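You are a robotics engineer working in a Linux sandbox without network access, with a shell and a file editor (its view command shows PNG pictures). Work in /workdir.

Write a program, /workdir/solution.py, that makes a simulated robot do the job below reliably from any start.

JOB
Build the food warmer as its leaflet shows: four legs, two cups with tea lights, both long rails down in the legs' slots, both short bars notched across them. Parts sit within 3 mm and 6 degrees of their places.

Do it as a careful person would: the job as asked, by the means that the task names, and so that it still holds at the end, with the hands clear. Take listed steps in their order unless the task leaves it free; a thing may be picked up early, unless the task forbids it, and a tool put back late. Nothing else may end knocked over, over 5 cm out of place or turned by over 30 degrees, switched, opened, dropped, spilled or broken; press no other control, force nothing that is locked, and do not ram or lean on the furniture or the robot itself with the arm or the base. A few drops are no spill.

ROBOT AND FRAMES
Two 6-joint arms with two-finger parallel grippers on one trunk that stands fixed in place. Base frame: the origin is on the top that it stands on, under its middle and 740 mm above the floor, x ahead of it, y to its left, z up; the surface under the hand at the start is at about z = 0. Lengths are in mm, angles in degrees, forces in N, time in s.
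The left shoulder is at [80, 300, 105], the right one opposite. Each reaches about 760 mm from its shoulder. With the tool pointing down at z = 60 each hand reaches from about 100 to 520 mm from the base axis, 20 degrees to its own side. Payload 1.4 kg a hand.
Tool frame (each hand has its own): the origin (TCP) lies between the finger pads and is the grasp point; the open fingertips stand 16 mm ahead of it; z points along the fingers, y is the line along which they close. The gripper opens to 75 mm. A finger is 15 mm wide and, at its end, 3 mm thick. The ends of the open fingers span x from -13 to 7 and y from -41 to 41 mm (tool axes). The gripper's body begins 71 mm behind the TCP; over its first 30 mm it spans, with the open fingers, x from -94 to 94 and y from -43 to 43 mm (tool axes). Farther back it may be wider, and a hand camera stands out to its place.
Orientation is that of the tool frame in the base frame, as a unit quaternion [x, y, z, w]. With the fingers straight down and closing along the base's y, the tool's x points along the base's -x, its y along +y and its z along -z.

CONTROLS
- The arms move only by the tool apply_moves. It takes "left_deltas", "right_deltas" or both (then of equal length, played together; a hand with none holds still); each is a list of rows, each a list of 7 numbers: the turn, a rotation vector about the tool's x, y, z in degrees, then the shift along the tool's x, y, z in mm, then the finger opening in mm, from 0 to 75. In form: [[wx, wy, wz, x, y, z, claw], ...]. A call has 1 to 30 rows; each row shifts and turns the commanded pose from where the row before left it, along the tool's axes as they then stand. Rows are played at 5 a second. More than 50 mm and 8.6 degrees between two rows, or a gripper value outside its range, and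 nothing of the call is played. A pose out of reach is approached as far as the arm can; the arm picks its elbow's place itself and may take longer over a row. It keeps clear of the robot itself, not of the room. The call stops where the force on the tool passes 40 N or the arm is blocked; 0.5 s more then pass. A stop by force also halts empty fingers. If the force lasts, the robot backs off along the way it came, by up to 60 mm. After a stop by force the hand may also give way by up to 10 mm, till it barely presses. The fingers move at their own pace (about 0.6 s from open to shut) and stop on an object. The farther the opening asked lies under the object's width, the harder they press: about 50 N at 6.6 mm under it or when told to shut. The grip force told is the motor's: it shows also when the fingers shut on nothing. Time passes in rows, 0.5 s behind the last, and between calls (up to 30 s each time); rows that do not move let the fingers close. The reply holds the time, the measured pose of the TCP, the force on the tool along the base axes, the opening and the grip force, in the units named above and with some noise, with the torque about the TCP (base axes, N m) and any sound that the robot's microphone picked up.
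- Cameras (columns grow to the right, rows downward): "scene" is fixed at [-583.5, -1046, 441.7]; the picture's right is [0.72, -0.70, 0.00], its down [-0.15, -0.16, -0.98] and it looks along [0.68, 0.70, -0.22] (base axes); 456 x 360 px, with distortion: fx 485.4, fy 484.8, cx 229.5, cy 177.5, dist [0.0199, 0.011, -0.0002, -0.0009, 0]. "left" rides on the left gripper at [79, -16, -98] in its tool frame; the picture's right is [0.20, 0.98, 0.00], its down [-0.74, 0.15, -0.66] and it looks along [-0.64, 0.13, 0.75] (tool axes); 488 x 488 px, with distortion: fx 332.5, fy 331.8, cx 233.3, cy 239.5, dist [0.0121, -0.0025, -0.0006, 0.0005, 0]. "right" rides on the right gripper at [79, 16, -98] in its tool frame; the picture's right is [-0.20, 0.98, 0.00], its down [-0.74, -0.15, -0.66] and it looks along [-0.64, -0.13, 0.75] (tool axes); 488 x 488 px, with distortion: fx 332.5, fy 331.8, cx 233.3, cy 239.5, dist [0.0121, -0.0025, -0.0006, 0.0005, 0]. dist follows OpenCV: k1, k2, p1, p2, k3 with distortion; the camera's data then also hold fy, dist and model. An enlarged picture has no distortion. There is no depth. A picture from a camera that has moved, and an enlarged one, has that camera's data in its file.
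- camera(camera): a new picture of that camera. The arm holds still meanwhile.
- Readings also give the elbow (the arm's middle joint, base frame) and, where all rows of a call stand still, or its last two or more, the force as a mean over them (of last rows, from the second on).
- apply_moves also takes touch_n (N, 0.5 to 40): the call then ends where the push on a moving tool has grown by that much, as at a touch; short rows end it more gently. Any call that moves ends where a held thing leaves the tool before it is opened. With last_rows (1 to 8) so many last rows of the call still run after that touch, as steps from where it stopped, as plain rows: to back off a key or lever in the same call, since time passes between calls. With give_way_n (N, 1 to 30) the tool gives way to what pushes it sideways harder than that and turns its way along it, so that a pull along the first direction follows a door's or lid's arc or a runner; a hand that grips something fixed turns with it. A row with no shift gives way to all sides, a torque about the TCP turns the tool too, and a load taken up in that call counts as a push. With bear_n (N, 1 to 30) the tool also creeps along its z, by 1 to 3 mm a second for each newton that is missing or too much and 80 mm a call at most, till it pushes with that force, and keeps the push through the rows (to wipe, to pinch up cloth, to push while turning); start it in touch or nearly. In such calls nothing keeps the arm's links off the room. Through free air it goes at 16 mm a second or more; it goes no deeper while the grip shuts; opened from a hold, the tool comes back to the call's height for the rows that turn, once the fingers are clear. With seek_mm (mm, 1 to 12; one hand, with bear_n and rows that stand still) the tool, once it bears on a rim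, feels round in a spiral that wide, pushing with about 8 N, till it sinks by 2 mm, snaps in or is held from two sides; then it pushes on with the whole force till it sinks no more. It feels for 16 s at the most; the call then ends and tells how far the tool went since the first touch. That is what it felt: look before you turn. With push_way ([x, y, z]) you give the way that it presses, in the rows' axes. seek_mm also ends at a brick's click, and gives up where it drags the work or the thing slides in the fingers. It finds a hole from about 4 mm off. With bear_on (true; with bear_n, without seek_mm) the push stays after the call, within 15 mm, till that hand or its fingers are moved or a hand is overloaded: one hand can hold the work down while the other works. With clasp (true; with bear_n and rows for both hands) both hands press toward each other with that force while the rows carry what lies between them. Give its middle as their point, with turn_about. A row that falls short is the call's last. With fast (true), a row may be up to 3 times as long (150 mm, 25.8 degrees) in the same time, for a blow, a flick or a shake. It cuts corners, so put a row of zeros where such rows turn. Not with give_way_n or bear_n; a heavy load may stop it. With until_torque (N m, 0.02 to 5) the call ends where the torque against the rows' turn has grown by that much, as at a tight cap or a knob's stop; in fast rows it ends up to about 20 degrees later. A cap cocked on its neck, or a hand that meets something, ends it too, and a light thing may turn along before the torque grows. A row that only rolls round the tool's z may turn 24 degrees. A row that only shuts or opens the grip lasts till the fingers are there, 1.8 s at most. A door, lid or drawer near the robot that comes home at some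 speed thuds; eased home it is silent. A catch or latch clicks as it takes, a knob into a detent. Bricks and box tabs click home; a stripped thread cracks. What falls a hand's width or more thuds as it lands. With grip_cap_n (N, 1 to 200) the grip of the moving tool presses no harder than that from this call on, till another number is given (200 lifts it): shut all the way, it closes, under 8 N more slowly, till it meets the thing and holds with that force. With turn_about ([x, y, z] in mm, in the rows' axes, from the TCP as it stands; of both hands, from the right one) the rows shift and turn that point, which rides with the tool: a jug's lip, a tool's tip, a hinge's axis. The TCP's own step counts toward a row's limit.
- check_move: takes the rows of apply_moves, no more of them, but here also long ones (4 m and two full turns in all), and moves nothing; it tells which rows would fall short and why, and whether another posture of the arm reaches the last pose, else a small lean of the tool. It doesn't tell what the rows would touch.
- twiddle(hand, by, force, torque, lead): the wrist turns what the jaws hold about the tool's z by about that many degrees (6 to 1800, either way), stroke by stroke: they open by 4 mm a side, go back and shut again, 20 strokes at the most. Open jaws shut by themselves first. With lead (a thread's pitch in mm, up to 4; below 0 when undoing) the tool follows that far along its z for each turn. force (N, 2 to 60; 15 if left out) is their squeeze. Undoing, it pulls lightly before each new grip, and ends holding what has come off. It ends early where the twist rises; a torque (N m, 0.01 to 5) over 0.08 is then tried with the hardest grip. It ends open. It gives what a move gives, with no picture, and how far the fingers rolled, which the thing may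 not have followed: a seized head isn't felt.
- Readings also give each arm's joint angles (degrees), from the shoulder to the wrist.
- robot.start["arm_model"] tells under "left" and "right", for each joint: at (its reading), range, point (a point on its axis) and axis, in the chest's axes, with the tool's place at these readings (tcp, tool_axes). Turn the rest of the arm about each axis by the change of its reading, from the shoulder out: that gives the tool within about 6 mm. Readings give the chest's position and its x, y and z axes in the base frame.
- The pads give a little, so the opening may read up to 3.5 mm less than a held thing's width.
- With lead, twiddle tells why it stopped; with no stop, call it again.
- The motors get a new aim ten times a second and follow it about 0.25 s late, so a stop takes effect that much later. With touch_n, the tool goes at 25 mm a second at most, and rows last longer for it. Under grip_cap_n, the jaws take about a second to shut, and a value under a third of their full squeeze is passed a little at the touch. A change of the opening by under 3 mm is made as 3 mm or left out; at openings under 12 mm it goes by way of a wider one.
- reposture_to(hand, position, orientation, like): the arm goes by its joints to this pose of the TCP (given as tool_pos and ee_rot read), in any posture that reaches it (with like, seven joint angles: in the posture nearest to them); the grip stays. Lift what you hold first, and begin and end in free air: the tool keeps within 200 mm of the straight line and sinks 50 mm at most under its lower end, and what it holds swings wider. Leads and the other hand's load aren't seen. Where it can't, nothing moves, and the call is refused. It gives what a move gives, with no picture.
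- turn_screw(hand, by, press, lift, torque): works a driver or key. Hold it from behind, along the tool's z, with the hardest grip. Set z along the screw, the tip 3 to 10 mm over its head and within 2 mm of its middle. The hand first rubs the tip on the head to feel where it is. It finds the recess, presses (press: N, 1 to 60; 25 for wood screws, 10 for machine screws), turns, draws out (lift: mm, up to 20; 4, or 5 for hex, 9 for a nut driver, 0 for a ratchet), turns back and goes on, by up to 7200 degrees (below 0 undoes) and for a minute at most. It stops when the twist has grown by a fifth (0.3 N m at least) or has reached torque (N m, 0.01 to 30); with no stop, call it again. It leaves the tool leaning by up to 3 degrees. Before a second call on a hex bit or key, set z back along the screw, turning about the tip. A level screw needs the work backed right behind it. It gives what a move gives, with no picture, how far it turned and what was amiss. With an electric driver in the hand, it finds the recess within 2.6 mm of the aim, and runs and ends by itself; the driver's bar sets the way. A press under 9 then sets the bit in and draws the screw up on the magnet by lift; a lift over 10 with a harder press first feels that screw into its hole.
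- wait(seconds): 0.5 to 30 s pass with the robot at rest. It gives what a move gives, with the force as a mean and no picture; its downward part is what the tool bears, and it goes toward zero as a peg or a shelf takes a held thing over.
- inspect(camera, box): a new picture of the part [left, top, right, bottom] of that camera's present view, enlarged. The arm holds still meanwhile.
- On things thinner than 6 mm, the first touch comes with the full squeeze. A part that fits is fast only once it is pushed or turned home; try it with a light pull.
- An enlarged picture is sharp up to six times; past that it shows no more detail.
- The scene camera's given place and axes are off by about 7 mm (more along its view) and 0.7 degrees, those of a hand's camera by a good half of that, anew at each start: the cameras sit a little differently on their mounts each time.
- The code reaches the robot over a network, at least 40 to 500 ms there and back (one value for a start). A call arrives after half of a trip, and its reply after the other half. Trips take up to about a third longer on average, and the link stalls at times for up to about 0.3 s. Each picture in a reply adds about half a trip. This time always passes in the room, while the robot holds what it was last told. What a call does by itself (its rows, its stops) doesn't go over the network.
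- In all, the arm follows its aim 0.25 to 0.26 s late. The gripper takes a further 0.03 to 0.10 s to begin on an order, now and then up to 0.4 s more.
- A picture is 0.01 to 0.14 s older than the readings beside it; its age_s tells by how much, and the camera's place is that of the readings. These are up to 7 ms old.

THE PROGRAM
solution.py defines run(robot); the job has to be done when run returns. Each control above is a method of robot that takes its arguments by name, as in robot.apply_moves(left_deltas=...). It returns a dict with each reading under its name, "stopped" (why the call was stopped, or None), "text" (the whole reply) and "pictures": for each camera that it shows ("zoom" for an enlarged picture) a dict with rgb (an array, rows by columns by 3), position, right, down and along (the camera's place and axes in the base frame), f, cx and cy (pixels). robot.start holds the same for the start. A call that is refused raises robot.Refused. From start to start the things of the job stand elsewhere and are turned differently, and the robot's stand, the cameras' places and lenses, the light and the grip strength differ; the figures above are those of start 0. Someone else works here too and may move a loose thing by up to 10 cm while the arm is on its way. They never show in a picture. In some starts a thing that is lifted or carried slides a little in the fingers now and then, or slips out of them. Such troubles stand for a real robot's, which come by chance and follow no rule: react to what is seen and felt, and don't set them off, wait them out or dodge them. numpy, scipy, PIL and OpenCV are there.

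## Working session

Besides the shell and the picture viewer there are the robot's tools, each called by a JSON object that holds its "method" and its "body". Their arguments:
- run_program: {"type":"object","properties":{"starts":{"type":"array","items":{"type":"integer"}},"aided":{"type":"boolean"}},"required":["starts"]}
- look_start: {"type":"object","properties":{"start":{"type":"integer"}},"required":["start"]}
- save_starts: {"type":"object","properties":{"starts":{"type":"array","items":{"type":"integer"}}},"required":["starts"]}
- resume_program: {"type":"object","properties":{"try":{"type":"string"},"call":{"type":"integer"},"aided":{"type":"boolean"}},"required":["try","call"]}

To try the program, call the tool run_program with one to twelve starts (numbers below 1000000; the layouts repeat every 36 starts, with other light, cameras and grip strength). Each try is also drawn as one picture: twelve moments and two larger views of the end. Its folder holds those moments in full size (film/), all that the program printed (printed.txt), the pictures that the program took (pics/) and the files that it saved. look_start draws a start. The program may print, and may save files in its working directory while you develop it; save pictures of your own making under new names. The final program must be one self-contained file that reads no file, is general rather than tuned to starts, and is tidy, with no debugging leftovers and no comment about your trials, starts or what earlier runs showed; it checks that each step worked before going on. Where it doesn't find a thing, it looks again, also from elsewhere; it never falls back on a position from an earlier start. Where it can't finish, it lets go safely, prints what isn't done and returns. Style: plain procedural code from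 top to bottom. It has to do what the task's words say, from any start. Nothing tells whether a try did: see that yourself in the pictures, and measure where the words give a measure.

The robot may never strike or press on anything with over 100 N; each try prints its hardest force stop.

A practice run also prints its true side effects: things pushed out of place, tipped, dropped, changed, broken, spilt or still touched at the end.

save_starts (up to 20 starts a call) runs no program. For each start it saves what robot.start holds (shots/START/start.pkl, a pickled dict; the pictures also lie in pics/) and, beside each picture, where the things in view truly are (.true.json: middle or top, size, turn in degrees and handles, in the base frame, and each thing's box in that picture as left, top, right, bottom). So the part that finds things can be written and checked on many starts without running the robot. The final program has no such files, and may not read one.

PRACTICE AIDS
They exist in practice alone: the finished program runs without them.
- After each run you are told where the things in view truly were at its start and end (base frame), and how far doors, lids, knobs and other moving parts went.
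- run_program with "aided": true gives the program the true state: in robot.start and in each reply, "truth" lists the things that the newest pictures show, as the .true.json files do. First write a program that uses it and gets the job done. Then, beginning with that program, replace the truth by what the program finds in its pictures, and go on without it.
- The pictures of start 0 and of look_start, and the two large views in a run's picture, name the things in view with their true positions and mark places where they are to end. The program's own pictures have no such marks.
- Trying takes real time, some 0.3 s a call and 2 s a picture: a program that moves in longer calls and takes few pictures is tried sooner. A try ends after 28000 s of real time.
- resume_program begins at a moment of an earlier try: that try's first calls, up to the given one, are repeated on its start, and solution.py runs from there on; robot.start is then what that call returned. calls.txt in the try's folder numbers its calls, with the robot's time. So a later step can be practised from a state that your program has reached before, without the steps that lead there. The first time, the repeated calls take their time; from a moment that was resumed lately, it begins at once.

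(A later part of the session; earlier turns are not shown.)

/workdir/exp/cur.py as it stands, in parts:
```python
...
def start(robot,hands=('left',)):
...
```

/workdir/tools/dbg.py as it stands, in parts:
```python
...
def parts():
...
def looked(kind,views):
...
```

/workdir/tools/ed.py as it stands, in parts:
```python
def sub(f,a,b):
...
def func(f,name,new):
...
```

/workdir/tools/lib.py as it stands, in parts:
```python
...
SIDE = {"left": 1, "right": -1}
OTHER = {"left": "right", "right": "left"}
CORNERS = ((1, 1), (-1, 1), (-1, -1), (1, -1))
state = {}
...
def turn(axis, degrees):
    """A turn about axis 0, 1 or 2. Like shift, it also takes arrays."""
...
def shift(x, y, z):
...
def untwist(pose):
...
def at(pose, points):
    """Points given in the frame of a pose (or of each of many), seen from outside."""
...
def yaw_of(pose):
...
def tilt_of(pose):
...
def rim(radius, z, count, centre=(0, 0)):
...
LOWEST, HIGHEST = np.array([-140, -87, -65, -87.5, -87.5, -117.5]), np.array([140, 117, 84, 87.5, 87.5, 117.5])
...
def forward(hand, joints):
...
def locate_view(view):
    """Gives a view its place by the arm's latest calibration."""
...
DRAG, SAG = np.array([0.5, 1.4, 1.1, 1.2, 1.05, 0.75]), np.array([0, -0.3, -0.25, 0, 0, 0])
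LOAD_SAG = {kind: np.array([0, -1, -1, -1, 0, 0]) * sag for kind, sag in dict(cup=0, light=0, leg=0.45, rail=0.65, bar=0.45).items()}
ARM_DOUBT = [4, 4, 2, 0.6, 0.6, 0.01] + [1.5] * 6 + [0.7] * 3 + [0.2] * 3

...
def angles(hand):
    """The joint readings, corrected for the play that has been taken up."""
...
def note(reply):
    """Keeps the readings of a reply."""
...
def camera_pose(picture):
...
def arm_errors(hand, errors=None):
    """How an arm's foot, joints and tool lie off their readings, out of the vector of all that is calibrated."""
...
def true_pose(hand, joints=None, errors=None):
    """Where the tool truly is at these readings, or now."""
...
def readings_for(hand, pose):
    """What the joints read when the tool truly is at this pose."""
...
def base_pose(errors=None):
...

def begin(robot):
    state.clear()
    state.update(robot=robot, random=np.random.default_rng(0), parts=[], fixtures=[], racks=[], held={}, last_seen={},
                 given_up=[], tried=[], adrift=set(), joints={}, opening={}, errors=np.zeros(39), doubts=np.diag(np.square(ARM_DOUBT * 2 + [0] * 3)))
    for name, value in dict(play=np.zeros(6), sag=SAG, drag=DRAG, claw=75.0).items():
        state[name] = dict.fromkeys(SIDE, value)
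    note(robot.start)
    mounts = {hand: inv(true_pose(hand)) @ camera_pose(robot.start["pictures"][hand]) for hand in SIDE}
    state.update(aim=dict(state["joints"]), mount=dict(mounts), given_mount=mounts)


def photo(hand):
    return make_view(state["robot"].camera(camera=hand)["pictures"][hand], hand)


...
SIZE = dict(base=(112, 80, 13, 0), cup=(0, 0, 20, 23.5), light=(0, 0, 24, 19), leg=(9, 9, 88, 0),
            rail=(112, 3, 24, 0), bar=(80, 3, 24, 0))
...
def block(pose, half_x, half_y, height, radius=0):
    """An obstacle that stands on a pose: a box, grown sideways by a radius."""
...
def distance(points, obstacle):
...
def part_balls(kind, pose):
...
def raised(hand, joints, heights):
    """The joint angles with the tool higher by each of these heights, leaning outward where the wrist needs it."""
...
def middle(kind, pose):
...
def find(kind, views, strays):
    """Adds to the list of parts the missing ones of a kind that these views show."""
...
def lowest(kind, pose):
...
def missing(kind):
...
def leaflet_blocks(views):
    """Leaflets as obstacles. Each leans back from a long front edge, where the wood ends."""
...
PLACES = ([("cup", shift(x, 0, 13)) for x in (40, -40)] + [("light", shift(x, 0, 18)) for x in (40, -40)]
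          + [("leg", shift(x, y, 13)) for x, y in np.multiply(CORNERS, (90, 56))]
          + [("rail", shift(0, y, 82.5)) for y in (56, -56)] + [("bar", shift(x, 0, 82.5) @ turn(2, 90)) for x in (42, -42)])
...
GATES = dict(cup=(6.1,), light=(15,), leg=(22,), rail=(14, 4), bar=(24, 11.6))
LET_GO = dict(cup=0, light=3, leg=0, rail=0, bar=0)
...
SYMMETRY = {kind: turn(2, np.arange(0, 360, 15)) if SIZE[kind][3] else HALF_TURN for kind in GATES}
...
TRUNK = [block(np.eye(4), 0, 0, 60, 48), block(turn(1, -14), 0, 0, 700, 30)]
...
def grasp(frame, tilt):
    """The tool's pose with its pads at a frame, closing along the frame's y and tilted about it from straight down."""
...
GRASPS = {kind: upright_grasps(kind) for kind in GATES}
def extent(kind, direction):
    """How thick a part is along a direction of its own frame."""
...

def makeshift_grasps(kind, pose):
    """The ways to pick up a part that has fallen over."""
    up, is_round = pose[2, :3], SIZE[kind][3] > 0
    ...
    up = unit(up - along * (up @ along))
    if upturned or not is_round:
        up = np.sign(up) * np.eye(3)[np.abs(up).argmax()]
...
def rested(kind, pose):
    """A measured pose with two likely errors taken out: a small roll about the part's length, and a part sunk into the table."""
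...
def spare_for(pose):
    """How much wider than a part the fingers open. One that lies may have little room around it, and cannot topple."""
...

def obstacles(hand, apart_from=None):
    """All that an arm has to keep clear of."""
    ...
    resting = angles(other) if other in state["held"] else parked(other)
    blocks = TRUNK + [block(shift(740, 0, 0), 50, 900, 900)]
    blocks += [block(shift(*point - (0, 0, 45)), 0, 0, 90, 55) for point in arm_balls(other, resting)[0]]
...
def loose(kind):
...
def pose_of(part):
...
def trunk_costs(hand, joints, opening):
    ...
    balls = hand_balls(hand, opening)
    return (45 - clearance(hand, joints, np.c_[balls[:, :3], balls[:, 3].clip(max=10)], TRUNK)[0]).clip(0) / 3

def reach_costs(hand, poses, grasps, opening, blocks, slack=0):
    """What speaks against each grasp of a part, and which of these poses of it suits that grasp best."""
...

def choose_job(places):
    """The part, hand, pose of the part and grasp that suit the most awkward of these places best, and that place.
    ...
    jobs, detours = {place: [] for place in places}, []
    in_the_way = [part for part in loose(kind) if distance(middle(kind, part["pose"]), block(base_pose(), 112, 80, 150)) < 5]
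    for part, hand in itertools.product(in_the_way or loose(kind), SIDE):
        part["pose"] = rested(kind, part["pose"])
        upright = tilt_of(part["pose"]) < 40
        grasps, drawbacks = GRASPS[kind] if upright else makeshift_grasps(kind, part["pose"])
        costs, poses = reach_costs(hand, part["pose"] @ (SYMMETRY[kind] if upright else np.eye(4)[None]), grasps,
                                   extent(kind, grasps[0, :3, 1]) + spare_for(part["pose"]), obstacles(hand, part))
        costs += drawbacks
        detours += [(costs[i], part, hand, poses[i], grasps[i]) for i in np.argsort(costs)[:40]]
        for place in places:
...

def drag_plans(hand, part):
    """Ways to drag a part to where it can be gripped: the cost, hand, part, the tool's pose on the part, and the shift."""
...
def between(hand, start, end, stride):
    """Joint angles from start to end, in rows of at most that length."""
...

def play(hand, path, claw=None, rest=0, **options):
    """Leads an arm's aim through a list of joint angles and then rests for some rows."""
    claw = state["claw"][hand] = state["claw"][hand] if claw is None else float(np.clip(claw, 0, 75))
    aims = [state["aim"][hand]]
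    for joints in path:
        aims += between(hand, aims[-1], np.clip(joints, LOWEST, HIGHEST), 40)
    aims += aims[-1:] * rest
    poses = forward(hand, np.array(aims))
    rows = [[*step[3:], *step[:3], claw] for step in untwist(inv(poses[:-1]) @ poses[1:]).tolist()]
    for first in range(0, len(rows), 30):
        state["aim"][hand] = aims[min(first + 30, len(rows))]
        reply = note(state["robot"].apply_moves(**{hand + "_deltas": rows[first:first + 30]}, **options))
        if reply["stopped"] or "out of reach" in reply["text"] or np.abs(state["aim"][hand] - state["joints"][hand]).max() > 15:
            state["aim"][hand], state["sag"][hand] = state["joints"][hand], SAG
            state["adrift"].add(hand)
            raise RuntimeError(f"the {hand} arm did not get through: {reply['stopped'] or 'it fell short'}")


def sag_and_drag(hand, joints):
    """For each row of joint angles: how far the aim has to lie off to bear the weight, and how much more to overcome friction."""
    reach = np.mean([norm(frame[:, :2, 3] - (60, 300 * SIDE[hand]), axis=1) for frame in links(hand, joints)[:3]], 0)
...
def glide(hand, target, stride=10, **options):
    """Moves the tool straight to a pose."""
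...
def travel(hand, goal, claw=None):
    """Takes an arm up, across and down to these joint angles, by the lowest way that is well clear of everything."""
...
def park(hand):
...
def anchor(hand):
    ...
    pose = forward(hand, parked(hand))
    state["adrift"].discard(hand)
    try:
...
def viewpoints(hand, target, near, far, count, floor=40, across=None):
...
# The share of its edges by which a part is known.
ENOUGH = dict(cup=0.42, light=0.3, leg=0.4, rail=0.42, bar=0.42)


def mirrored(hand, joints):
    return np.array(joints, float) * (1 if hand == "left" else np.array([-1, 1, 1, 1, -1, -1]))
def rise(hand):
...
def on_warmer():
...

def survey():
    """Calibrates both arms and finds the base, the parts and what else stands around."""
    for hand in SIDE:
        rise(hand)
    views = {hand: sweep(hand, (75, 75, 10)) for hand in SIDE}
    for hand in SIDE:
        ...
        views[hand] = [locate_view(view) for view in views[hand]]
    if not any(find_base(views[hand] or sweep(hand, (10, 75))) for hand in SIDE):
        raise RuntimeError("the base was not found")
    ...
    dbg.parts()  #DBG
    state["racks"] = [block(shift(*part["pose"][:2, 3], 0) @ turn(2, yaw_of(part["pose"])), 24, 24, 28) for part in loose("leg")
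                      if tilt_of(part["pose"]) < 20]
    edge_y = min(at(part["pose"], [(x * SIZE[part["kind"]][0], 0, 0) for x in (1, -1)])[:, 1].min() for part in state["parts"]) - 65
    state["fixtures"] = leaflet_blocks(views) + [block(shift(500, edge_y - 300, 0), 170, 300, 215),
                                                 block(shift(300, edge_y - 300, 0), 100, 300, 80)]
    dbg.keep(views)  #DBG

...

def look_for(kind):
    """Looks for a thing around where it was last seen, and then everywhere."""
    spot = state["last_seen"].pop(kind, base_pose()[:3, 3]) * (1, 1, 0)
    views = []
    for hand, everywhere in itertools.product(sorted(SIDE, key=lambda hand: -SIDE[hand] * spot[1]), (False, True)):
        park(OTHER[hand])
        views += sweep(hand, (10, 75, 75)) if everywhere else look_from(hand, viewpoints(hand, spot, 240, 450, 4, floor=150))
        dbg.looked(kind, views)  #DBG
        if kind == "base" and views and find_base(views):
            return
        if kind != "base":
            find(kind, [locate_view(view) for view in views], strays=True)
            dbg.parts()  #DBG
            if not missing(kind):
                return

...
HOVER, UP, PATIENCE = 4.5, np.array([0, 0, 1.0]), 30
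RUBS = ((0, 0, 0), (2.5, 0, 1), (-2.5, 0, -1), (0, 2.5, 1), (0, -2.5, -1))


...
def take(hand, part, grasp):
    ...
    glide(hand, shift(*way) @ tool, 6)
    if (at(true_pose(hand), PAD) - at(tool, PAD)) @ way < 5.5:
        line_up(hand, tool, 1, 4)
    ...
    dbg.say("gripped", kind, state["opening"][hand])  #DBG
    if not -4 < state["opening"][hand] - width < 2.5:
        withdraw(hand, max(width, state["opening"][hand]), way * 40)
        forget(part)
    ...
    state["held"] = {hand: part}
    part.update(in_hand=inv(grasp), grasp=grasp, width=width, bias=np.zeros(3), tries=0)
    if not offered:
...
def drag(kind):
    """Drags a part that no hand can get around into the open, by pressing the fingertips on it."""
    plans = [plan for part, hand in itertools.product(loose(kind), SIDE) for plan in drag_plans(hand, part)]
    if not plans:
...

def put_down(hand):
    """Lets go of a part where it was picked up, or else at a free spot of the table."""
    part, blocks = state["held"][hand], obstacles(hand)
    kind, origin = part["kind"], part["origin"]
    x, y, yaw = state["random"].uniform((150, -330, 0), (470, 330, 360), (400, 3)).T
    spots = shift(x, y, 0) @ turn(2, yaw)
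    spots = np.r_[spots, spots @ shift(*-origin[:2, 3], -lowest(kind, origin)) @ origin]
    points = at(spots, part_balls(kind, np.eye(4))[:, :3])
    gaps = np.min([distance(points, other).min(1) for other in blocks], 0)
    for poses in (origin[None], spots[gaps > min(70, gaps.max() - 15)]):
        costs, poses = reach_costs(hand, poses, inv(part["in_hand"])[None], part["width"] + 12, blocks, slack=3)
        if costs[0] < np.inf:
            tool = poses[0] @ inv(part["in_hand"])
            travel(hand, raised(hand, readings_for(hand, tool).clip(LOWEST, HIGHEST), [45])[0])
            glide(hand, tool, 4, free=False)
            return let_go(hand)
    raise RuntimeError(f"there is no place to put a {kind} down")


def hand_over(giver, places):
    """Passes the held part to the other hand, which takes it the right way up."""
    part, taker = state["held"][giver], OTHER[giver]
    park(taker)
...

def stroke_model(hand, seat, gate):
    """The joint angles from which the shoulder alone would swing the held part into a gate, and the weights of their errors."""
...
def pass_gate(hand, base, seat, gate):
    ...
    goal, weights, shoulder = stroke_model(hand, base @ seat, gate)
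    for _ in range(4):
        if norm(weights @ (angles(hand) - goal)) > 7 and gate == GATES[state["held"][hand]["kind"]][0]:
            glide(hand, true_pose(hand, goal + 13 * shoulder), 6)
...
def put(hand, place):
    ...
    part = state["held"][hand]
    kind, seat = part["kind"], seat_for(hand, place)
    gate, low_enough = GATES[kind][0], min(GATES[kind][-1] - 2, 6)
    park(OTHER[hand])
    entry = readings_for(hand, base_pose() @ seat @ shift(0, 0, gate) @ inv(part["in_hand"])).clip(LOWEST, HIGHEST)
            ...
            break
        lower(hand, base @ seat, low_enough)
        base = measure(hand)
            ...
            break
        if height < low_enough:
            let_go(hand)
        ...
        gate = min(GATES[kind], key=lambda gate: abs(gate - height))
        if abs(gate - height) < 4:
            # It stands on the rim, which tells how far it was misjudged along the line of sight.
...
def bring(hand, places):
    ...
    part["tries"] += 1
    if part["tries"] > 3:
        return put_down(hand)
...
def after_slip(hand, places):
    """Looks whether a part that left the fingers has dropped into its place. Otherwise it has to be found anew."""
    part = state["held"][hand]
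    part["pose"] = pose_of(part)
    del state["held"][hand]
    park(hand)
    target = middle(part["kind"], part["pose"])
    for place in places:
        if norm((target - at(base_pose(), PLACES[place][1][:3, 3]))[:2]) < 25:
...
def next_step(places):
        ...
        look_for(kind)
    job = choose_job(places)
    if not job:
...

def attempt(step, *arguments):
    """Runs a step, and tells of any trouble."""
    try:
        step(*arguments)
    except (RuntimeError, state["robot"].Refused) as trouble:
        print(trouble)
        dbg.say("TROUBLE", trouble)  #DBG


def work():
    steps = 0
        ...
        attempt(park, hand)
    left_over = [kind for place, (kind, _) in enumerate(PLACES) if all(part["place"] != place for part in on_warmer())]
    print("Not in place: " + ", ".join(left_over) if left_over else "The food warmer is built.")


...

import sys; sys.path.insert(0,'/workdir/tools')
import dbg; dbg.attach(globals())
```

```bash
cd /workdir; cat tools/ed.py; cat > /tmp/e1.py <<'E'
import sys; sys.path.insert(0,'/workdir/tools')
from ed import *
# H: calibration prior
sub('d_arm','ARM_DOUBT = [4, 4, 2, 0.6, 0.6, 0.01] + [1.5] * 6 + [0.7] * 3 + [0.2] * 3',
 'ARM_DOUBT = [15, 8, 4, 0.5, 0.6, 0.01] + [0.6, 0.9, 0.9, 3, 2.5, 3] + [0.7] * 3 + [0.2] * 3')
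func('d_arm','begin','''def begin(robot):
    state.clear()
    state.update(robot=robot, random=np.random.default_rng(0), parts=[], fixtures=[], racks=[], held={}, last_seen={},
                 given_up=[], tried=[], adrift={}, joints={}, opening={}, errors=np.r_[np.zeros(36), 380, 0, 0])
    for name, value in dict(play=np.zeros(6), sag=SAG, drag=DRAG, claw=75.0).items():
        state[name] = dict.fromkeys(SIDE, value)
    note(robot.start)
    mounts = {hand: inv(true_pose(hand)) @ camera_pose(robot.start["pictures"][hand]) for hand in SIDE}
    # The wrists may be some degrees off their readings, but the fingertips start within a few mm of theirs.
    doubts = np.diag(np.square(ARM_DOUBT * 2 + [0] * 3))
    slopes = np.hstack([[(true_pose(hand, errors=0.01 * row) - true_pose(hand))[:3, 3] / 0.01 for row in np.eye(39)] for hand in SIDE]).T
    doubts -= doubts @ slopes.T @ inv(slopes @ doubts @ slopes.T + 2.5 ** 2 * np.eye(6)) @ slopes @ doubts
    state.update(aim=dict(state["joints"]), mount=dict(mounts), given_mount=mounts, doubts=doubts)
''')
# trunk in the arm's own frame
sub('g_plan','''def obstacles(hand, apart_from=None):''','''def trunk(hand):
    """The robot's own body, as an arm's readings have it."""
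    return [(frame @ inv(arm_errors(hand)[0]), half, radius) for frame, half, radius in TRUNK]


def obstacles(hand, apart_from=None):''')
sub('g_plan','blocks = TRUNK + [block(shift(740','blocks = trunk(hand) + [block(shift(740')
sub('g_plan','balls[:, 3].clip(max=10)], TRUNK)','balls[:, 3].clip(max=10)], trunk(hand))')
# C: falling short
func('h_move','play','''def play(hand, path, claw=None, rest=0, **options):
    """Leads an arm's aim through a list of joint angles and then rests for some rows. An arm that does not get through is adrift.
    If it fell short, its aim is no longer well known: it backs off, and keeps a margin from the ends of its joints."""
    claw = state["claw"][hand] = state["claw"][hand] if claw is None else float(np.clip(claw, 0, 75))
    aims, margin = [state["aim"][hand]], state["adrift"].get(hand, 0)
    for joints in path:
        aims += between(hand, aims[-1], np.clip(joints, LOWEST + margin, HIGHEST - margin), 40)
    aims += aims[-1:] * rest
    poses = forward(hand, np.array(aims))
    rows = [[*step[3:], *step[:3], claw] for step in untwist(inv(poses[:-1]) @ poses[1:]).tolist()]
    for first in range(0, len(rows), 30):
        state["aim"][hand] = aims[min(first + 30, len(rows))]
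        reply = note(state["robot"].apply_moves(**{hand + "_deltas": rows[first:first + 30]}, **options))
        if reply["stopped"] or "out of reach" in reply["text"] or np.abs(state["aim"][hand] - state["joints"][hand]).max() > 15:
            state["aim"][hand], state["sag"][hand] = state["joints"][hand], SAG
            state["adrift"][hand] = margin if reply["stopped"] else min(margin + 2.5, 10)
            if not reply["stopped"] and not margin:
                play(hand, aims[:norm(aims - angles(hand), axis=1).argmin()][:-4:-1])
            raise RuntimeError(f"the {hand} arm did not get through: {reply['stopped'] or 'it fell short'}")
''')
sub('h_move','state["adrift"].discard(hand)','state["adrift"].pop(hand, 0)')
# survey
sub('i_look','''def survey():
    """Calibrates both arms and finds the base, the parts and what else stands around."""
    for hand in SIDE:
        rise(hand)
    views = {hand: sweep(hand, (75, 75, 10)) for hand in SIDE}''','''def survey(openings):
    """Calibrates both arms and finds the base, the parts and what else stands around."""
    for hand in SIDE:
        rise(hand)
    views = {hand: sweep(hand, openings) for hand in SIDE}''')
sub('i_look','if not any(find_base(views[hand] or sweep(hand, (10, 75))) for hand in SIDE):','if not any(find_base(views[hand]) for hand in SIDE) and not look_for("base"):')
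sub('i_look','''    state["racks"] = [block(shift(*part["pose"][:2, 3], 0) @ turn(2, yaw_of(part["pose"])), 24, 24, 28) for part in loose("leg")
                      if tilt_of(part["pose"]) < 20]
    edge_y = min(at(part["pose"], [(x * SIZE[part["kind"]][0], 0, 0) for x in (1, -1)])[:, 1].min() for part in state["parts"]) - 65
    state["fixtures"] = leaflet_blocks(views) + [block(shift(500, edge_y - 300, 0), 170, 300, 215),
                                                 block(shift(300, edge_y - 300, 0), 100, 300, 80)]
''','''    state["racks"] = [block(shift(*part["pose"][:2, 3], 0) @ turn(2, yaw_of(part["pose"])), *RACKS[kind])
                      for kind in RACKS for part in loose(kind) if tilt_of(part["pose"]) < 20 and (kind == "leg" or part["pose"][2, 3] > 4)]
    # The work keeps to the stretch of the table that the kit lies on. Other things stand to the right of it.
    things = [(part["kind"], part["pose"]) for part in state["parts"]] + [("base", base_pose())]
    ends = np.array([at(pose, (x * SIZE[kind][0], 0, 0))[1] for kind, pose in things for x in (1, -1)])
    state["stretch"] = ends.min(), ends.max()
    state["fixtures"] = leaflet_blocks(views) + [block(shift(500, ends.min() - 365, 0), 170, 300, 215),
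                                                 block(shift(300, ends.min() - 365, 0), 100, 300, 80)]
''')
sub('i_look','''bar=0.42)
''','''bar=0.42)
# How far a rack reaches around a part that stands in it.
RACKS = dict(leg=(24, 24, 28), rail=(40, 60, 8), bar=(40, 60, 8))
''')
func('i_look','look_for','''def look_for(kind):
    """Looks for a thing around where it was last seen, and then everywhere. Tells whether it was found."""
    spot = state["last_seen"].pop(kind, base_pose()[:3, 3]) * (1, 1, 0)
    views = []
    for hand, everywhere in itertools.product(sorted(SIDE, key=lambda hand: -SIDE[hand] * spot[1]), (False, True)):
        park(OTHER[hand])
        views += sweep(hand, (10, 75, 75)) if everywhere else look_from(hand, viewpoints(hand, spot, 240, 450, 4, floor=150))
        dbg.looked(kind, views)  #DBG
        if kind != "base":
            find(kind, [locate_view(view) for view in views], strays=True)
            dbg.parts()  #DBG
        if views and (find_base(views) if kind == "base" else not missing(kind)):
            return True
    return False
''')
# E: level grasps
sub('g_plan','''def makeshift_grasps(kind, pose):
    """The ways to pick up a part that has fallen over."""''','''def makeshift_grasps(kind, pose, square=True):
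    """The ways to pick up a part that has fallen over: square to its faces, or with level fingers however it leans."""''')
sub('g_plan','if upturned or not is_round:','if upturned or (square and not is_round):')
sub('g_plan','''def choose_job(places):''','''def next_up(kind):
    """The loose parts of a kind that may be taken next, each with either hand. Those that lie on the base go first."""
    in_the_way = [part for part in loose(kind) if distance(middle(kind, part["pose"]), block(base_pose(), 112, 80, 150)) < 5]
    return itertools.product(in_the_way or loose(kind), SIDE)


def pick_costs(hand, part, square=True):
    """What speaks against each way to pick up a part, the pose of the part that goes with it, and the grasp."""
    kind, pose = part["kind"], part["pose"]
    upright = square and tilt_of(pose) < 40
    grasps, drawbacks = GRASPS[kind] if upright else makeshift_grasps(kind, pose, square)
    costs, poses = reach_costs(hand, pose @ (SYMMETRY[kind] if upright else np.eye(4)[None]), grasps,
                               extent(kind, grasps[0, :3, 1]) + spare_for(pose), obstacles(hand, part))
    return costs + drawbacks, poses, grasps


def choose_job(places):''')
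sub('g_plan','''    in_the_way = [part for part in loose(kind) if distance(middle(kind, part["pose"]), block(base_pose(), 112, 80, 150)) < 5]
    for part, hand in itertools.product(in_the_way or loose(kind), SIDE):
        part["pose"] = rested(kind, part["pose"])
        upright = tilt_of(part["pose"]) < 40
        grasps, drawbacks = GRASPS[kind] if upright else makeshift_grasps(kind, part["pose"])
        costs, poses = reach_costs(hand, part["pose"] @ (SYMMETRY[kind] if upright else np.eye(4)[None]), grasps,
                                   extent(kind, grasps[0, :3, 1]) + spare_for(part["pose"]), obstacles(hand, part))
        costs += drawbacks
''','''    for part, hand in next_up(kind):
        part["pose"] = rested(kind, part["pose"])
        costs, poses, grasps = pick_costs(hand, part)
''')
sub('g_plan','''def drag_plans(hand, part):''','''def clearing_job(kind):
    """A job that only moves a part into the open, held anyhow."""
    jobs = []
    for part, hand in next_up(kind):
        costs, poses, grasps = pick_costs(hand, part, square=False)
        jobs += [(costs[i], part, hand, poses[i], grasps[i], None) for i in np.flatnonzero(costs < np.inf)]
    dbg.say("clearing", kind, len(jobs))  #DBG
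    return min(jobs, key=cost_of, default=(np.inf,))[1:]


def drag_plans(hand, part):''')
sub('j_work','job = choose_job(places)','job = choose_job(places) or clearing_job(kind)')
sub('j_work','plans = [plan for part, hand in itertools.product(loose(kind), SIDE) for plan','plans = [plan for part, hand in next_up(kind) for plan')
# D, E: take
sub('j_work','@ way < 5.5:','@ way < 9:')
sub('j_work','''    if not -4 < state["opening"][hand] - width < 2.5:
        withdraw''','''    if not (2 if part["meant_for"] is None else width - 4) < state["opening"][hand] < width + 2.5:
        withdraw''')
sub('j_work','grasp=grasp, width=width, bias','grasp=grasp, width=min(width, state["opening"][hand] + 2), bias')
# B
func('j_work','put_down','''def put_down(hand):
    """Lets go of a part at a free spot of the table, upright or else as it lay, or failing that where it was picked up.
    One that was not held squarely has to be found anew."""
    part, blocks = state["held"][hand], obstacles(hand)
    kind, origin, square = part["kind"], part["origin"], part["meant_for"] is not None
    x, y, yaw = state["random"].uniform((150, state["stretch"][0], 0), (470, state["stretch"][1], 360), (600, 3)).T
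    choices = []
    for least, rest in itertools.product((70, 40, 20), [np.eye(4)] * square + [shift(*-origin[:2, 3], -lowest(kind, origin)) @ origin]):
        spots = shift(x, y, 0) @ turn(2, yaw) @ rest
        points = at(spots, part_balls(kind, np.eye(4))[:, :3])
        choices.append(spots[np.min([distance(points, other).min(1) for other in blocks], 0) > least])
    for poses in filter(len, choices + [origin[None]]):
        costs, poses = reach_costs(hand, poses, inv(part["in_hand"])[None], part["width"] + 12, blocks, slack=3)
        if costs[0] < np.inf:
            tool = poses[0] @ inv(part["in_hand"])
            dbg.say("PUT DOWN", kind, costs[0], untwist(poses[0]))  #DBG
            travel(hand, raised(hand, readings_for(hand, tool).clip(LOWEST, HIGHEST), [45])[0])
            glide(hand, tool, 4, free=False)
            let_go(hand)
            return None if square else forget(part)
    raise RuntimeError(f"there is no place to put a {kind} down")
''')
# A, G
sub('j_work','''RUBS = ((0, 0, 0), (2.5, 0, 1), (-2.5, 0, -1), (0, 2.5, 1), (0, -2.5, -1))
''','''# How a part that stands on a rim is rubbed about: along x, along y and about z.
RUBS = {kind: [(0, 0, 0), (2.5, 0, spin), (-2.5, 0, -spin), (0, 2.5, spin), (0, -2.5, -spin)]
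        for kind, spin in dict(cup=0, light=0, leg=4).items()}
RUBS["rail"] = RUBS["bar"] = [(0, 0, 0), (3.5, 0, 0), (-3.5, 0, 0)] + [(0, 2.5 * y, 1.6 * spin) for y, spin in CORNERS]
''')
sub('j_work','''def stroke_model(hand, seat, gate):''','''def is_down(hand, seat, allowance=0):
    """Whether the held part has passed its last rim. Its middle is measured better than its ends."""
    part = state["held"][hand]
    return height_over(hand, seat) < 6 and (inv(seat) @ pose_of(part))[2, 3] < GATES[part["kind"]][-1] - 2 + allowance


def stroke_model(hand, seat, gate):''')
func('j_work','lower','''def lower(hand, seat):
    """Leads the held part down to its seat, and rubs it about where it comes to a stand too high."""
    part = state["held"][hand]
    height, end, rubs, stands = height_over(hand, seat), LET_GO[part["kind"]], RUBS[part["kind"]], 0
    while height > end + 1 and stands < (1 if is_down(hand, seat) else len(rubs)):
        x, y, spin = rubs[stands]
        glide(hand, seat @ shift(x, y, max(height - 8, end - 3)) @ turn(2, spin) @ inv(part["in_hand"]), 3, free=False)
        height, last = height_over(hand, seat), height
        stands = 0 if height < last - 2 else stands + 1
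        dbg.say("down", stands, untwist(inv(seat) @ pose_of(part)))  #DBG
''')
sub('j_work','''    kind, seat = part["kind"], seat_for(hand, place)
    gate, low_enough = GATES[kind][0], min(GATES[kind][-1] - 2, 6)
''','''    kind, seat, gate = part["kind"], seat_for(hand, place), GATES[part["kind"]][0]
''')
sub('j_work','''    for _ in range(4):
        if seat_for(hand, place) is None:''','''    for tried in range(4):
        if seat_for(hand, place) is None:''')
sub('j_work','lower(hand, base @ seat, low_enough)','lower(hand, base @ seat)')
sub('j_work','if height < low_enough:','if is_down(hand, base @ seat, tried / 2):')
sub('j_work','if abs(gate - height) < 4:','if abs(gate - height) < 4 and gate > 5:')
sub('j_work','if part["tries"] > 3:','if part["tries"] > 3 or part["meant_for"] is None:')
sub('j_work','''    """Looks whether a part that left the fingers has dropped into its place. Otherwise it has to be found anew."""
    part = state["held"][hand]
''','''    """Looks whether a part that left the fingers has dropped into its place. Otherwise it has to be found anew.
    One that has only turned between the fingers is put down."""
    part = state["held"][hand]
    relax(hand, rest=6)
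    if state["opening"][hand] > 2.5:
        return part.update(width=state["opening"][hand] + 1.5, meant_for=None)
''')
func('j_work','attempt','''def attempt(step, *arguments):
    """Runs a step and tells whether it went through. Any trouble is printed."""
    try:
        step(*arguments)
    except (RuntimeError, state["robot"].Refused) as trouble:
        print(trouble)
        dbg.say("TROUBLE", trouble)  #DBG
        return False
    return True
''')
sub('j_work','''    left_over = [kind for place, (kind, _) in enumerate(PLACES) if all(part["place"] != place for part in on_warmer())]
    print("Not in place: " + ", ".join(left_over) if left_over else "The food warmer is built.")
''','')
sub('j_work','''    survey()
    work()''','''    if any(attempt(survey, openings) for openings in ((75, 75, 10), (10, 75, 75), (75, 10, 75))):
        work()
    left_over = [kind for place, (kind, _) in enumerate(PLACES) if all(part["place"] != place for part in on_warmer())]
    print("Not in place: " + ", ".join(left_over) if left_over else "The food warmer is built.")''')
E
python /tmp/e1.py; cat exp/plain.py exp/drops.py exp/res.py; cat tools/pl.py tools/t34.py
```

```text
def sub(f,a,b):
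    f='/workdir/src/'+f+'.py'; s=open(f).read(); assert s.count(a)==1,(f,s.count(a),a); open(f,'w').write(s.replace(a,b))
def func(f,name,new):
    import re
    f='/workdir/src/'+f+'.py'; s=open(f).read()
    m=re.search(r'^def %s\(.*?(?=^\S|\Z)'%name,s,re.S|re.M); assert m,(f,name)
    tail='\n\n\n' if m.end()<len(s) else '\n'
    open(f,'w').write(s[:m.start()]+(new.strip('\n')+tail if new.strip() else '')+s[m.end():])

PATIENCE = 14

PATIENCE = 16
dbg.HAZARD[:] = 1, 4


def run(robot):
    import glob, os
    best = []
    for f in glob.glob("/workdir/runs/*/ck/*.pkl"):
        n = int(os.path.basename(f)[:4]); d = os.path.dirname(os.path.dirname(f))
        if os.path.exists(d + "/calls.txt"):
            t = [float(l.split()[1]) for l in open(d + "/calls.txt") if l.split()[0] == str(n)]
            if t: best.append((round(abs(t[0] - robot.start["time"]), 1), -os.path.getmtime(f), f))
    print(min(best))
    dbg.restore(robot, min(best)[2])
    work()
from sv import *
from tab import things
LEAF={2:(583,-215),4:(583,-15),5:(583,-215),9:(583,-215),11:(583,-115),15:(583,-215),20:(583,-115),21:(583,-215),22:(533,35),24:(583,-215),26:(583,-215),30:(583,-115),31:(533,-165),32:(583,85),34:(583,-215)}
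EXTRA={13:[(157,211)],14:[(502,52)],17:[(230,263)],20:[(59,449)],21:[(164,439)],6:[(191,199)],32:[(501,375)]}
def setup(s):
    T=things(s); state.clear()
    class R: start=pickle.load(open('shots/%d/start.pkl'%s,'rb'))
    begin(R); state['joints']={h:parked(h) for h in SIDE}; state['aim']=dict(state['joints']); state['play']={h:np.zeros(6) for h in SIDE}
    B=[tpose(t) for t in T if kind_of(t)=='base'][0]; state['errors'][36:]=B[0,3],B[1,3],yaw_of(B)
    state['parts']=[dict(kind=kind_of(t),pose=tpose(t)) for t in T if kind_of(t) in GATES]+[dict(kind='cup',pose=shift(*p,0)) for p in EXTRA.get(s,[])]
    L=[t['centre'][:2] for t in T if kind_of(t)=='leaflet']; L=L[0] if L else LEAF[s]
    lo=min(at(p['pose'],[(SIZE[p['kind']][0]*a,0,0) for a in(1,-1)])[:,1].min() for p in state['parts'])-65
    state['racks']=[block(shift(*p['pose'][:2,3],0)@turn(2,yaw_of(p['pose'])),24,24,28) for p in loose('leg')]
    state['fixtures']=[leaflet_block(shift(L[0]-96,L[1],0)),block(shift(500,lo-300,0),170,300,215),block(shift(300,lo-300,0),100,300,80)]
if __name__=='__main__':
  for s in (map(int,sys.argv[1:]) if len(sys.argv)>1 else range(36)):
    setup(s); out=[]; t0=time.time(); C=[]; dbg.say=lambda *a: C.append(a)
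    out.append('far%.0f'%max(norm(p['pose'][:2,3]-base_pose()[:2,3]) for p in state['parts']))
    out.append('vp%s'%[len(viewpoints(h,base_pose()[:3,3],240,480,6,150)) or -len(viewpoints(h,base_pose()[:3,3],480,700,6,150)) for h in SIDE])
    while open_places():
        pl=open_places(); k=PLACES[pl[0]][0]; job=None
        try: job=choose_job(pl)
        except RuntimeError: pass
        if not job:
            out.append(k+':NONE'); part=(loose(k) or [dict(kind=k)])[0]; place=pl[0]
            if 'pose' not in part: state['parts'].append(part)
        else:
            part,h,P,g,place=job; out.append('%s%s%.0f'%(k[:2],h[0].upper(),max(c[2] for c in C[-1][2]) if C[-1][0]=='jobs' else -C[-1][2][0][1]))
            if place in SIDE: place=pl[0]
        part.update(place=place,on_base=PLACES[place][1])
    print(s,*out,'%.0fs'%(time.time()-t0))
from sv import *
np.set_printoptions(precision=0,suppress=True,linewidth=170)
def load(r,n):
    d=pickle.load(open(f'runs/{r}/ck/{n:04d}.pkl','rb')); state.clear(); state.update(d['state']); dbg.TRUTH[:]=d['truth']; return d
def why(hand,part,tools,opening):
    q=readings_for(hand,tools); room=np.minimum(joint_room(q),joint_room(readings_for(hand,shift(0,0,30)@tools))); B=hand_balls(hand,opening); bl=obstacles(hand,part)
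    ok=room>1
    if not ok.any(): print(hand,'no posture'); return
    gaps,lows=clearance(hand,q[ok],B,bl); per=np.array([clearance(hand,q[ok],B,[b])[0] for b in bl])
    tot=np.minimum(gaps,np.minimum(lows[:,:BODY_BALLS].min(1)-6,lows.min(1)+5))
    for i in np.argsort(-tot)[:4]: print(hand,ok.sum(),'q',q[ok][i],'tool',tools[ok][i][:3,3],'gap',gaps[i].round(),'by',inv(bl[per[:,i].argmin()][0])[:3,3],'low',lows[i].min().round(),'body',lows[i,:BODY_BALLS].min().round())
if __name__=='__main__':
    load('027_start33',470); d=pickle.load(open('runs/027_start33/looked_0479.pkl','rb')); state.update(d['state']); V=[locate_view(dbg.unpack(v)) for v in d['views']]; find('rail',V,True)
    part=loose('rail')[0]; pickle.dump(dict(state=dict(state),truth=dbg.TRUTH),open('runs/027_start33/ck/9999.pkl','wb'))
    P=rested('rail',part['pose']); print(P.round(2)*[100,100,100,1]); print([inv(b[0])[:3,3] for b in state['fixtures']])
    g,dr=makeshift_grasps('rail',P)
    for h in SIDE: why(h,part,P@g,36)
    top=shift(*middle('rail',P))@turn(2,yaw_of(P))
    T=np.array([tip_grasp(top@s@shift(x,0,-4),t) for s in HALF_TURN for x in (-90,-62,-24,0,24,62,90) for t in range(-49,50,7)])
    for h in SIDE: why(h,part,T,36)
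```

```bash
cd /workdir; python tools/build.py exp/plain.py; cat > tools/t41.py <<'E'
from t34 import *
import lib
QUIET[0]=False
load('027_start33',9999); t0=time.time(); print(choose_job(open_places())); j=clearing_job('rail'); print(j[1],j[2]@j[3],time.time()-t0)
# put_down planning
part,hand,part['pose'],g,part['meant_for']=j
state['stretch']=(-290,400); state['adrift']={}
state['held']={hand:part}; part.update(in_hand=inv(g),grasp=g,width=24,origin=part['pose'])
lib.travel=lib.glide=lambda *a,**k:None; lib.let_go=lambda h: state['held'].pop(h)
t0=time.time(); put_down(hand); print(time.time()-t0)
cks=sorted(glob.glob('runs/027_start32/ck/*.pkl')); load('027_start32',int(cks[-2][-8:-4])); print([(h,p['kind'],p['meant_for']) for h,p in state['held'].items()])
ys=[pose_of(p)[1,3] for p in state['parts']]; state['stretch']=(min(ys),max(ys)+100); print(state['stretch'])
t0=time.time(); put_down(list(state['held'])[0]); print(time.time()-t0)
E
python tools/t41.py; python tools/pl.py
```

```text
jobs rail []
()
clearing rail 52
right [[   0.    1.    0.  430.]
 [   1.   -0.    0. -218.]
 [   0.    0.   -1.   19.]
 [   0.    0.    0.    1.]] 0.13895869255065918
PUT DOWN rail 2.62 [ 325. -176.    3.  -37.  -62.  104.]
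0.15573835372924805
[('left', 'rail', 8)]
(np.float64(158.98509206274463), np.float64(625.6737745016653))
PUT DOWN rail 8.04 [165. 392.   0.   0.   0.  82.]
0.28684091567993164
0 far346 vp[6, 6] cuR5 cuL5 liL6 liL6 leL5 leL3 leL3 leL3 raL4 raR4 baR4 baL3 2s
1 far339 vp[6, 6] cuL5 cuR5 liL7 liL6 leL14 leL5 leL3 leL3 raL3 raR6 baL5 baR4 2s
2 far412 vp[3, 6] cuL5 cuL5 liL6 liL8 leL4 leL3 leL3 leL3 raL5 raL5 baL3 baR3 2s
3 far383 vp[6, 6] cuL5 cuL5 liL6 liL7 leL4 leL3 leL3 leL3 raR4 raR3 baL3 baR4 2s
4 far373 vp[0, 6] cuL5 cuL7 liL6 liL6 leL4 leL4 leL4 leL3 raL11 raL6 baL4 baL5 1s
5 far333 vp[6, 6] cuL5 cuL5 liL6 liL6 leL4 leL3 leL3 leL3 raL3 raR3 baL3 baL4 2s
6 far313 vp[6, 6] cuR5 cuL6 liR6 liL6 leL4 leL3 leL3 leL3 raR3 raR-19 baL3 baR4 5s
7 far311 vp[6, 6] cuL5 cuR5 liR6 liL6 leL5 leL3 leL3 leL3 raR4 raR4 baL3 baR4 2s
8 far389 vp[6, 6] cuL5 cuL5 liL6 liL8 leL5 leL3 leL3 leL2 raL3 raR5 baL3 baR3 2s
9 far320 vp[6, 6] cuL5 cuL5 liL6 liL7 leL4 leL4 leL4 leL3 raR3 raL4 baL4 baL8 2s
10 far351 vp[6, 6] cuL6 cuL6 liR6 liL6 leL4 leL4 leL3 leL3 raR7 raR4 baR4 baL11 2s
11 far395 vp[6, 6] cuL5 cuL5 liL6 liL6 leL4 leL4 leL3 leL2 raL3 raL3 baL6 baL11 1s
12 far340 vp[6, 6] cuL5 cuR6 liL6 liL6 leL4 leL3 leL3 leL2 raR3 raR5 baL5 baR11 2s
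13 far334 vp[6, 6] cuL6 cuL8 liL6 liR10 leL6 leL3 leL3 leL3 raR4 raL6 baR5 baR4 2s
14 far300 vp[6, 6] cuL5 cuL5 liR6 liL6 leL4 leL3 leL3 leL3 raR5 raR-21 baR4 baL4 3s
15 far387 vp[6, 6] cuL5 cuL5 liL6 liL6 leL4 leL3 leL3 leL3 raR5 raR3 baL3 baL11 2s
16 far365 vp[6, 6] cuL5 cuL5 liL6 liL6 leL4 leL3 leL3 leL3 raR3 raR4 baR4 baR4 2s
17 far321 vp[6, 6] cuL5 cuL5 liL7 liL6 leL16 leL5 leL3 leL3 raR11 raR3 baL10 baR4 11s
18 far365 vp[6, 6] cuL5 cuL6 liL6 liL6 leL7 leL4 leL3 leL2 raR7 raR4 baL4 baR5 2s
19 far329 vp[6, 6] cuL5 cuL15 liL6 liL6 leL4 leL3 leL3 leL2 raR5 raR4 baL4 baR4 2s
20 far378 vp[6, 6] cuL5 cuL8 liL6 liL6 leL4 leL4 leL2 leL3 raL5 raL5 baL9 baL4 1s
21 far371 vp[6, 6] cuL5 cuL5 liL6 liL6 leL4 leL4 leL4 leL5 raL4 raR4 baL3 baR3 2s
22 far410 vp[6, 6] cuL5 cuL13 liL6 liL8 leL4 leL3 leL3 leL3 raL4 raL5 baL4 baL4 1s
23 far366 vp[6, 6] cuL5 cuL7 liR6 liL6 leL4 leL3 leL3 leL2 raR5 raL6 baR4 baR4 2s
24 far408 vp[6, 6] cuL5 cuL11 liL6 liL6 leL4 leL4 leL3 leL3 raL3 raL6 baL10 baL4 1s
25 far345 vp[6, 6] cuL5 cuL6 liL6 liL6 leL5 leL3 leL3 leL2 raL3 raR5 baR5 baR4 2s
26 far508 vp[6, 6] cuL6 cuL8 liL7 liL6 leL22 leL8 leL3 leL3 raL4 raR-19 baL20 baL6 29s
27 far344 vp[6, 6] cuL5 cuL5 liL6 liL6 leL5 leL4 leL3 leL2 raL3 raR9 baL8 baR5 2s
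28 far393 vp[6, 6] cuL5 cup:NONE liL6 light:NONE leL5 leL3 leL3 leL3 raR5 raR5 baR6 baL-29 2s
29 far377 vp[6, 6] cuR5 cuL5 liL6 liL6 leL5 leL3 leL3 leL3 raL4 raR4 baR5 baR4 2s
30 far344 vp[6, 6] cuL5 cuL5 liL6 liL6 leL4 leL4 leL2 leL3 raL3 raL3 baL5 baL6 2s
31 far419 vp[6, 6] cuL5 cuL5 liL6 liL6 leL4 leL3 leL3 leL3 raL3 raL18 baL4 baL4 9s
32 far329 vp[6, 6] cuL6 cuL5 liL6 liL6 leL4 leL4 leL4 leL3 raL4 raL11 baL4 baL4 1s
33 far322 vp[6, 6] cuL5 cuL9 liL6 liL7 leL4 leL3 leL3 leL2 raL7 raR5 baL4 baR4 2s
34 far328 vp[6, 6] cuL5 cuL5 liL6 liL17 leL4 leL3 leL3 leL3 raL3 raR3 baL3 baL7 2s
35 far384 vp[6, 6] cuL5 cup:NONE liL6 liL6 leL4 leL4 leL3 leL3 raR6 raR6 baR4 baL8 2s
```

```bash
cd /workdir; rm -f runs/027_start33/ck/9999.pkl; cp -r src src_028; python tools/build.py exp/plain.py; df -h /workdir | tail -1; du -sh runs
```

```text
/dev/vda        252G   18G   64G  22% /
16G	runs
```

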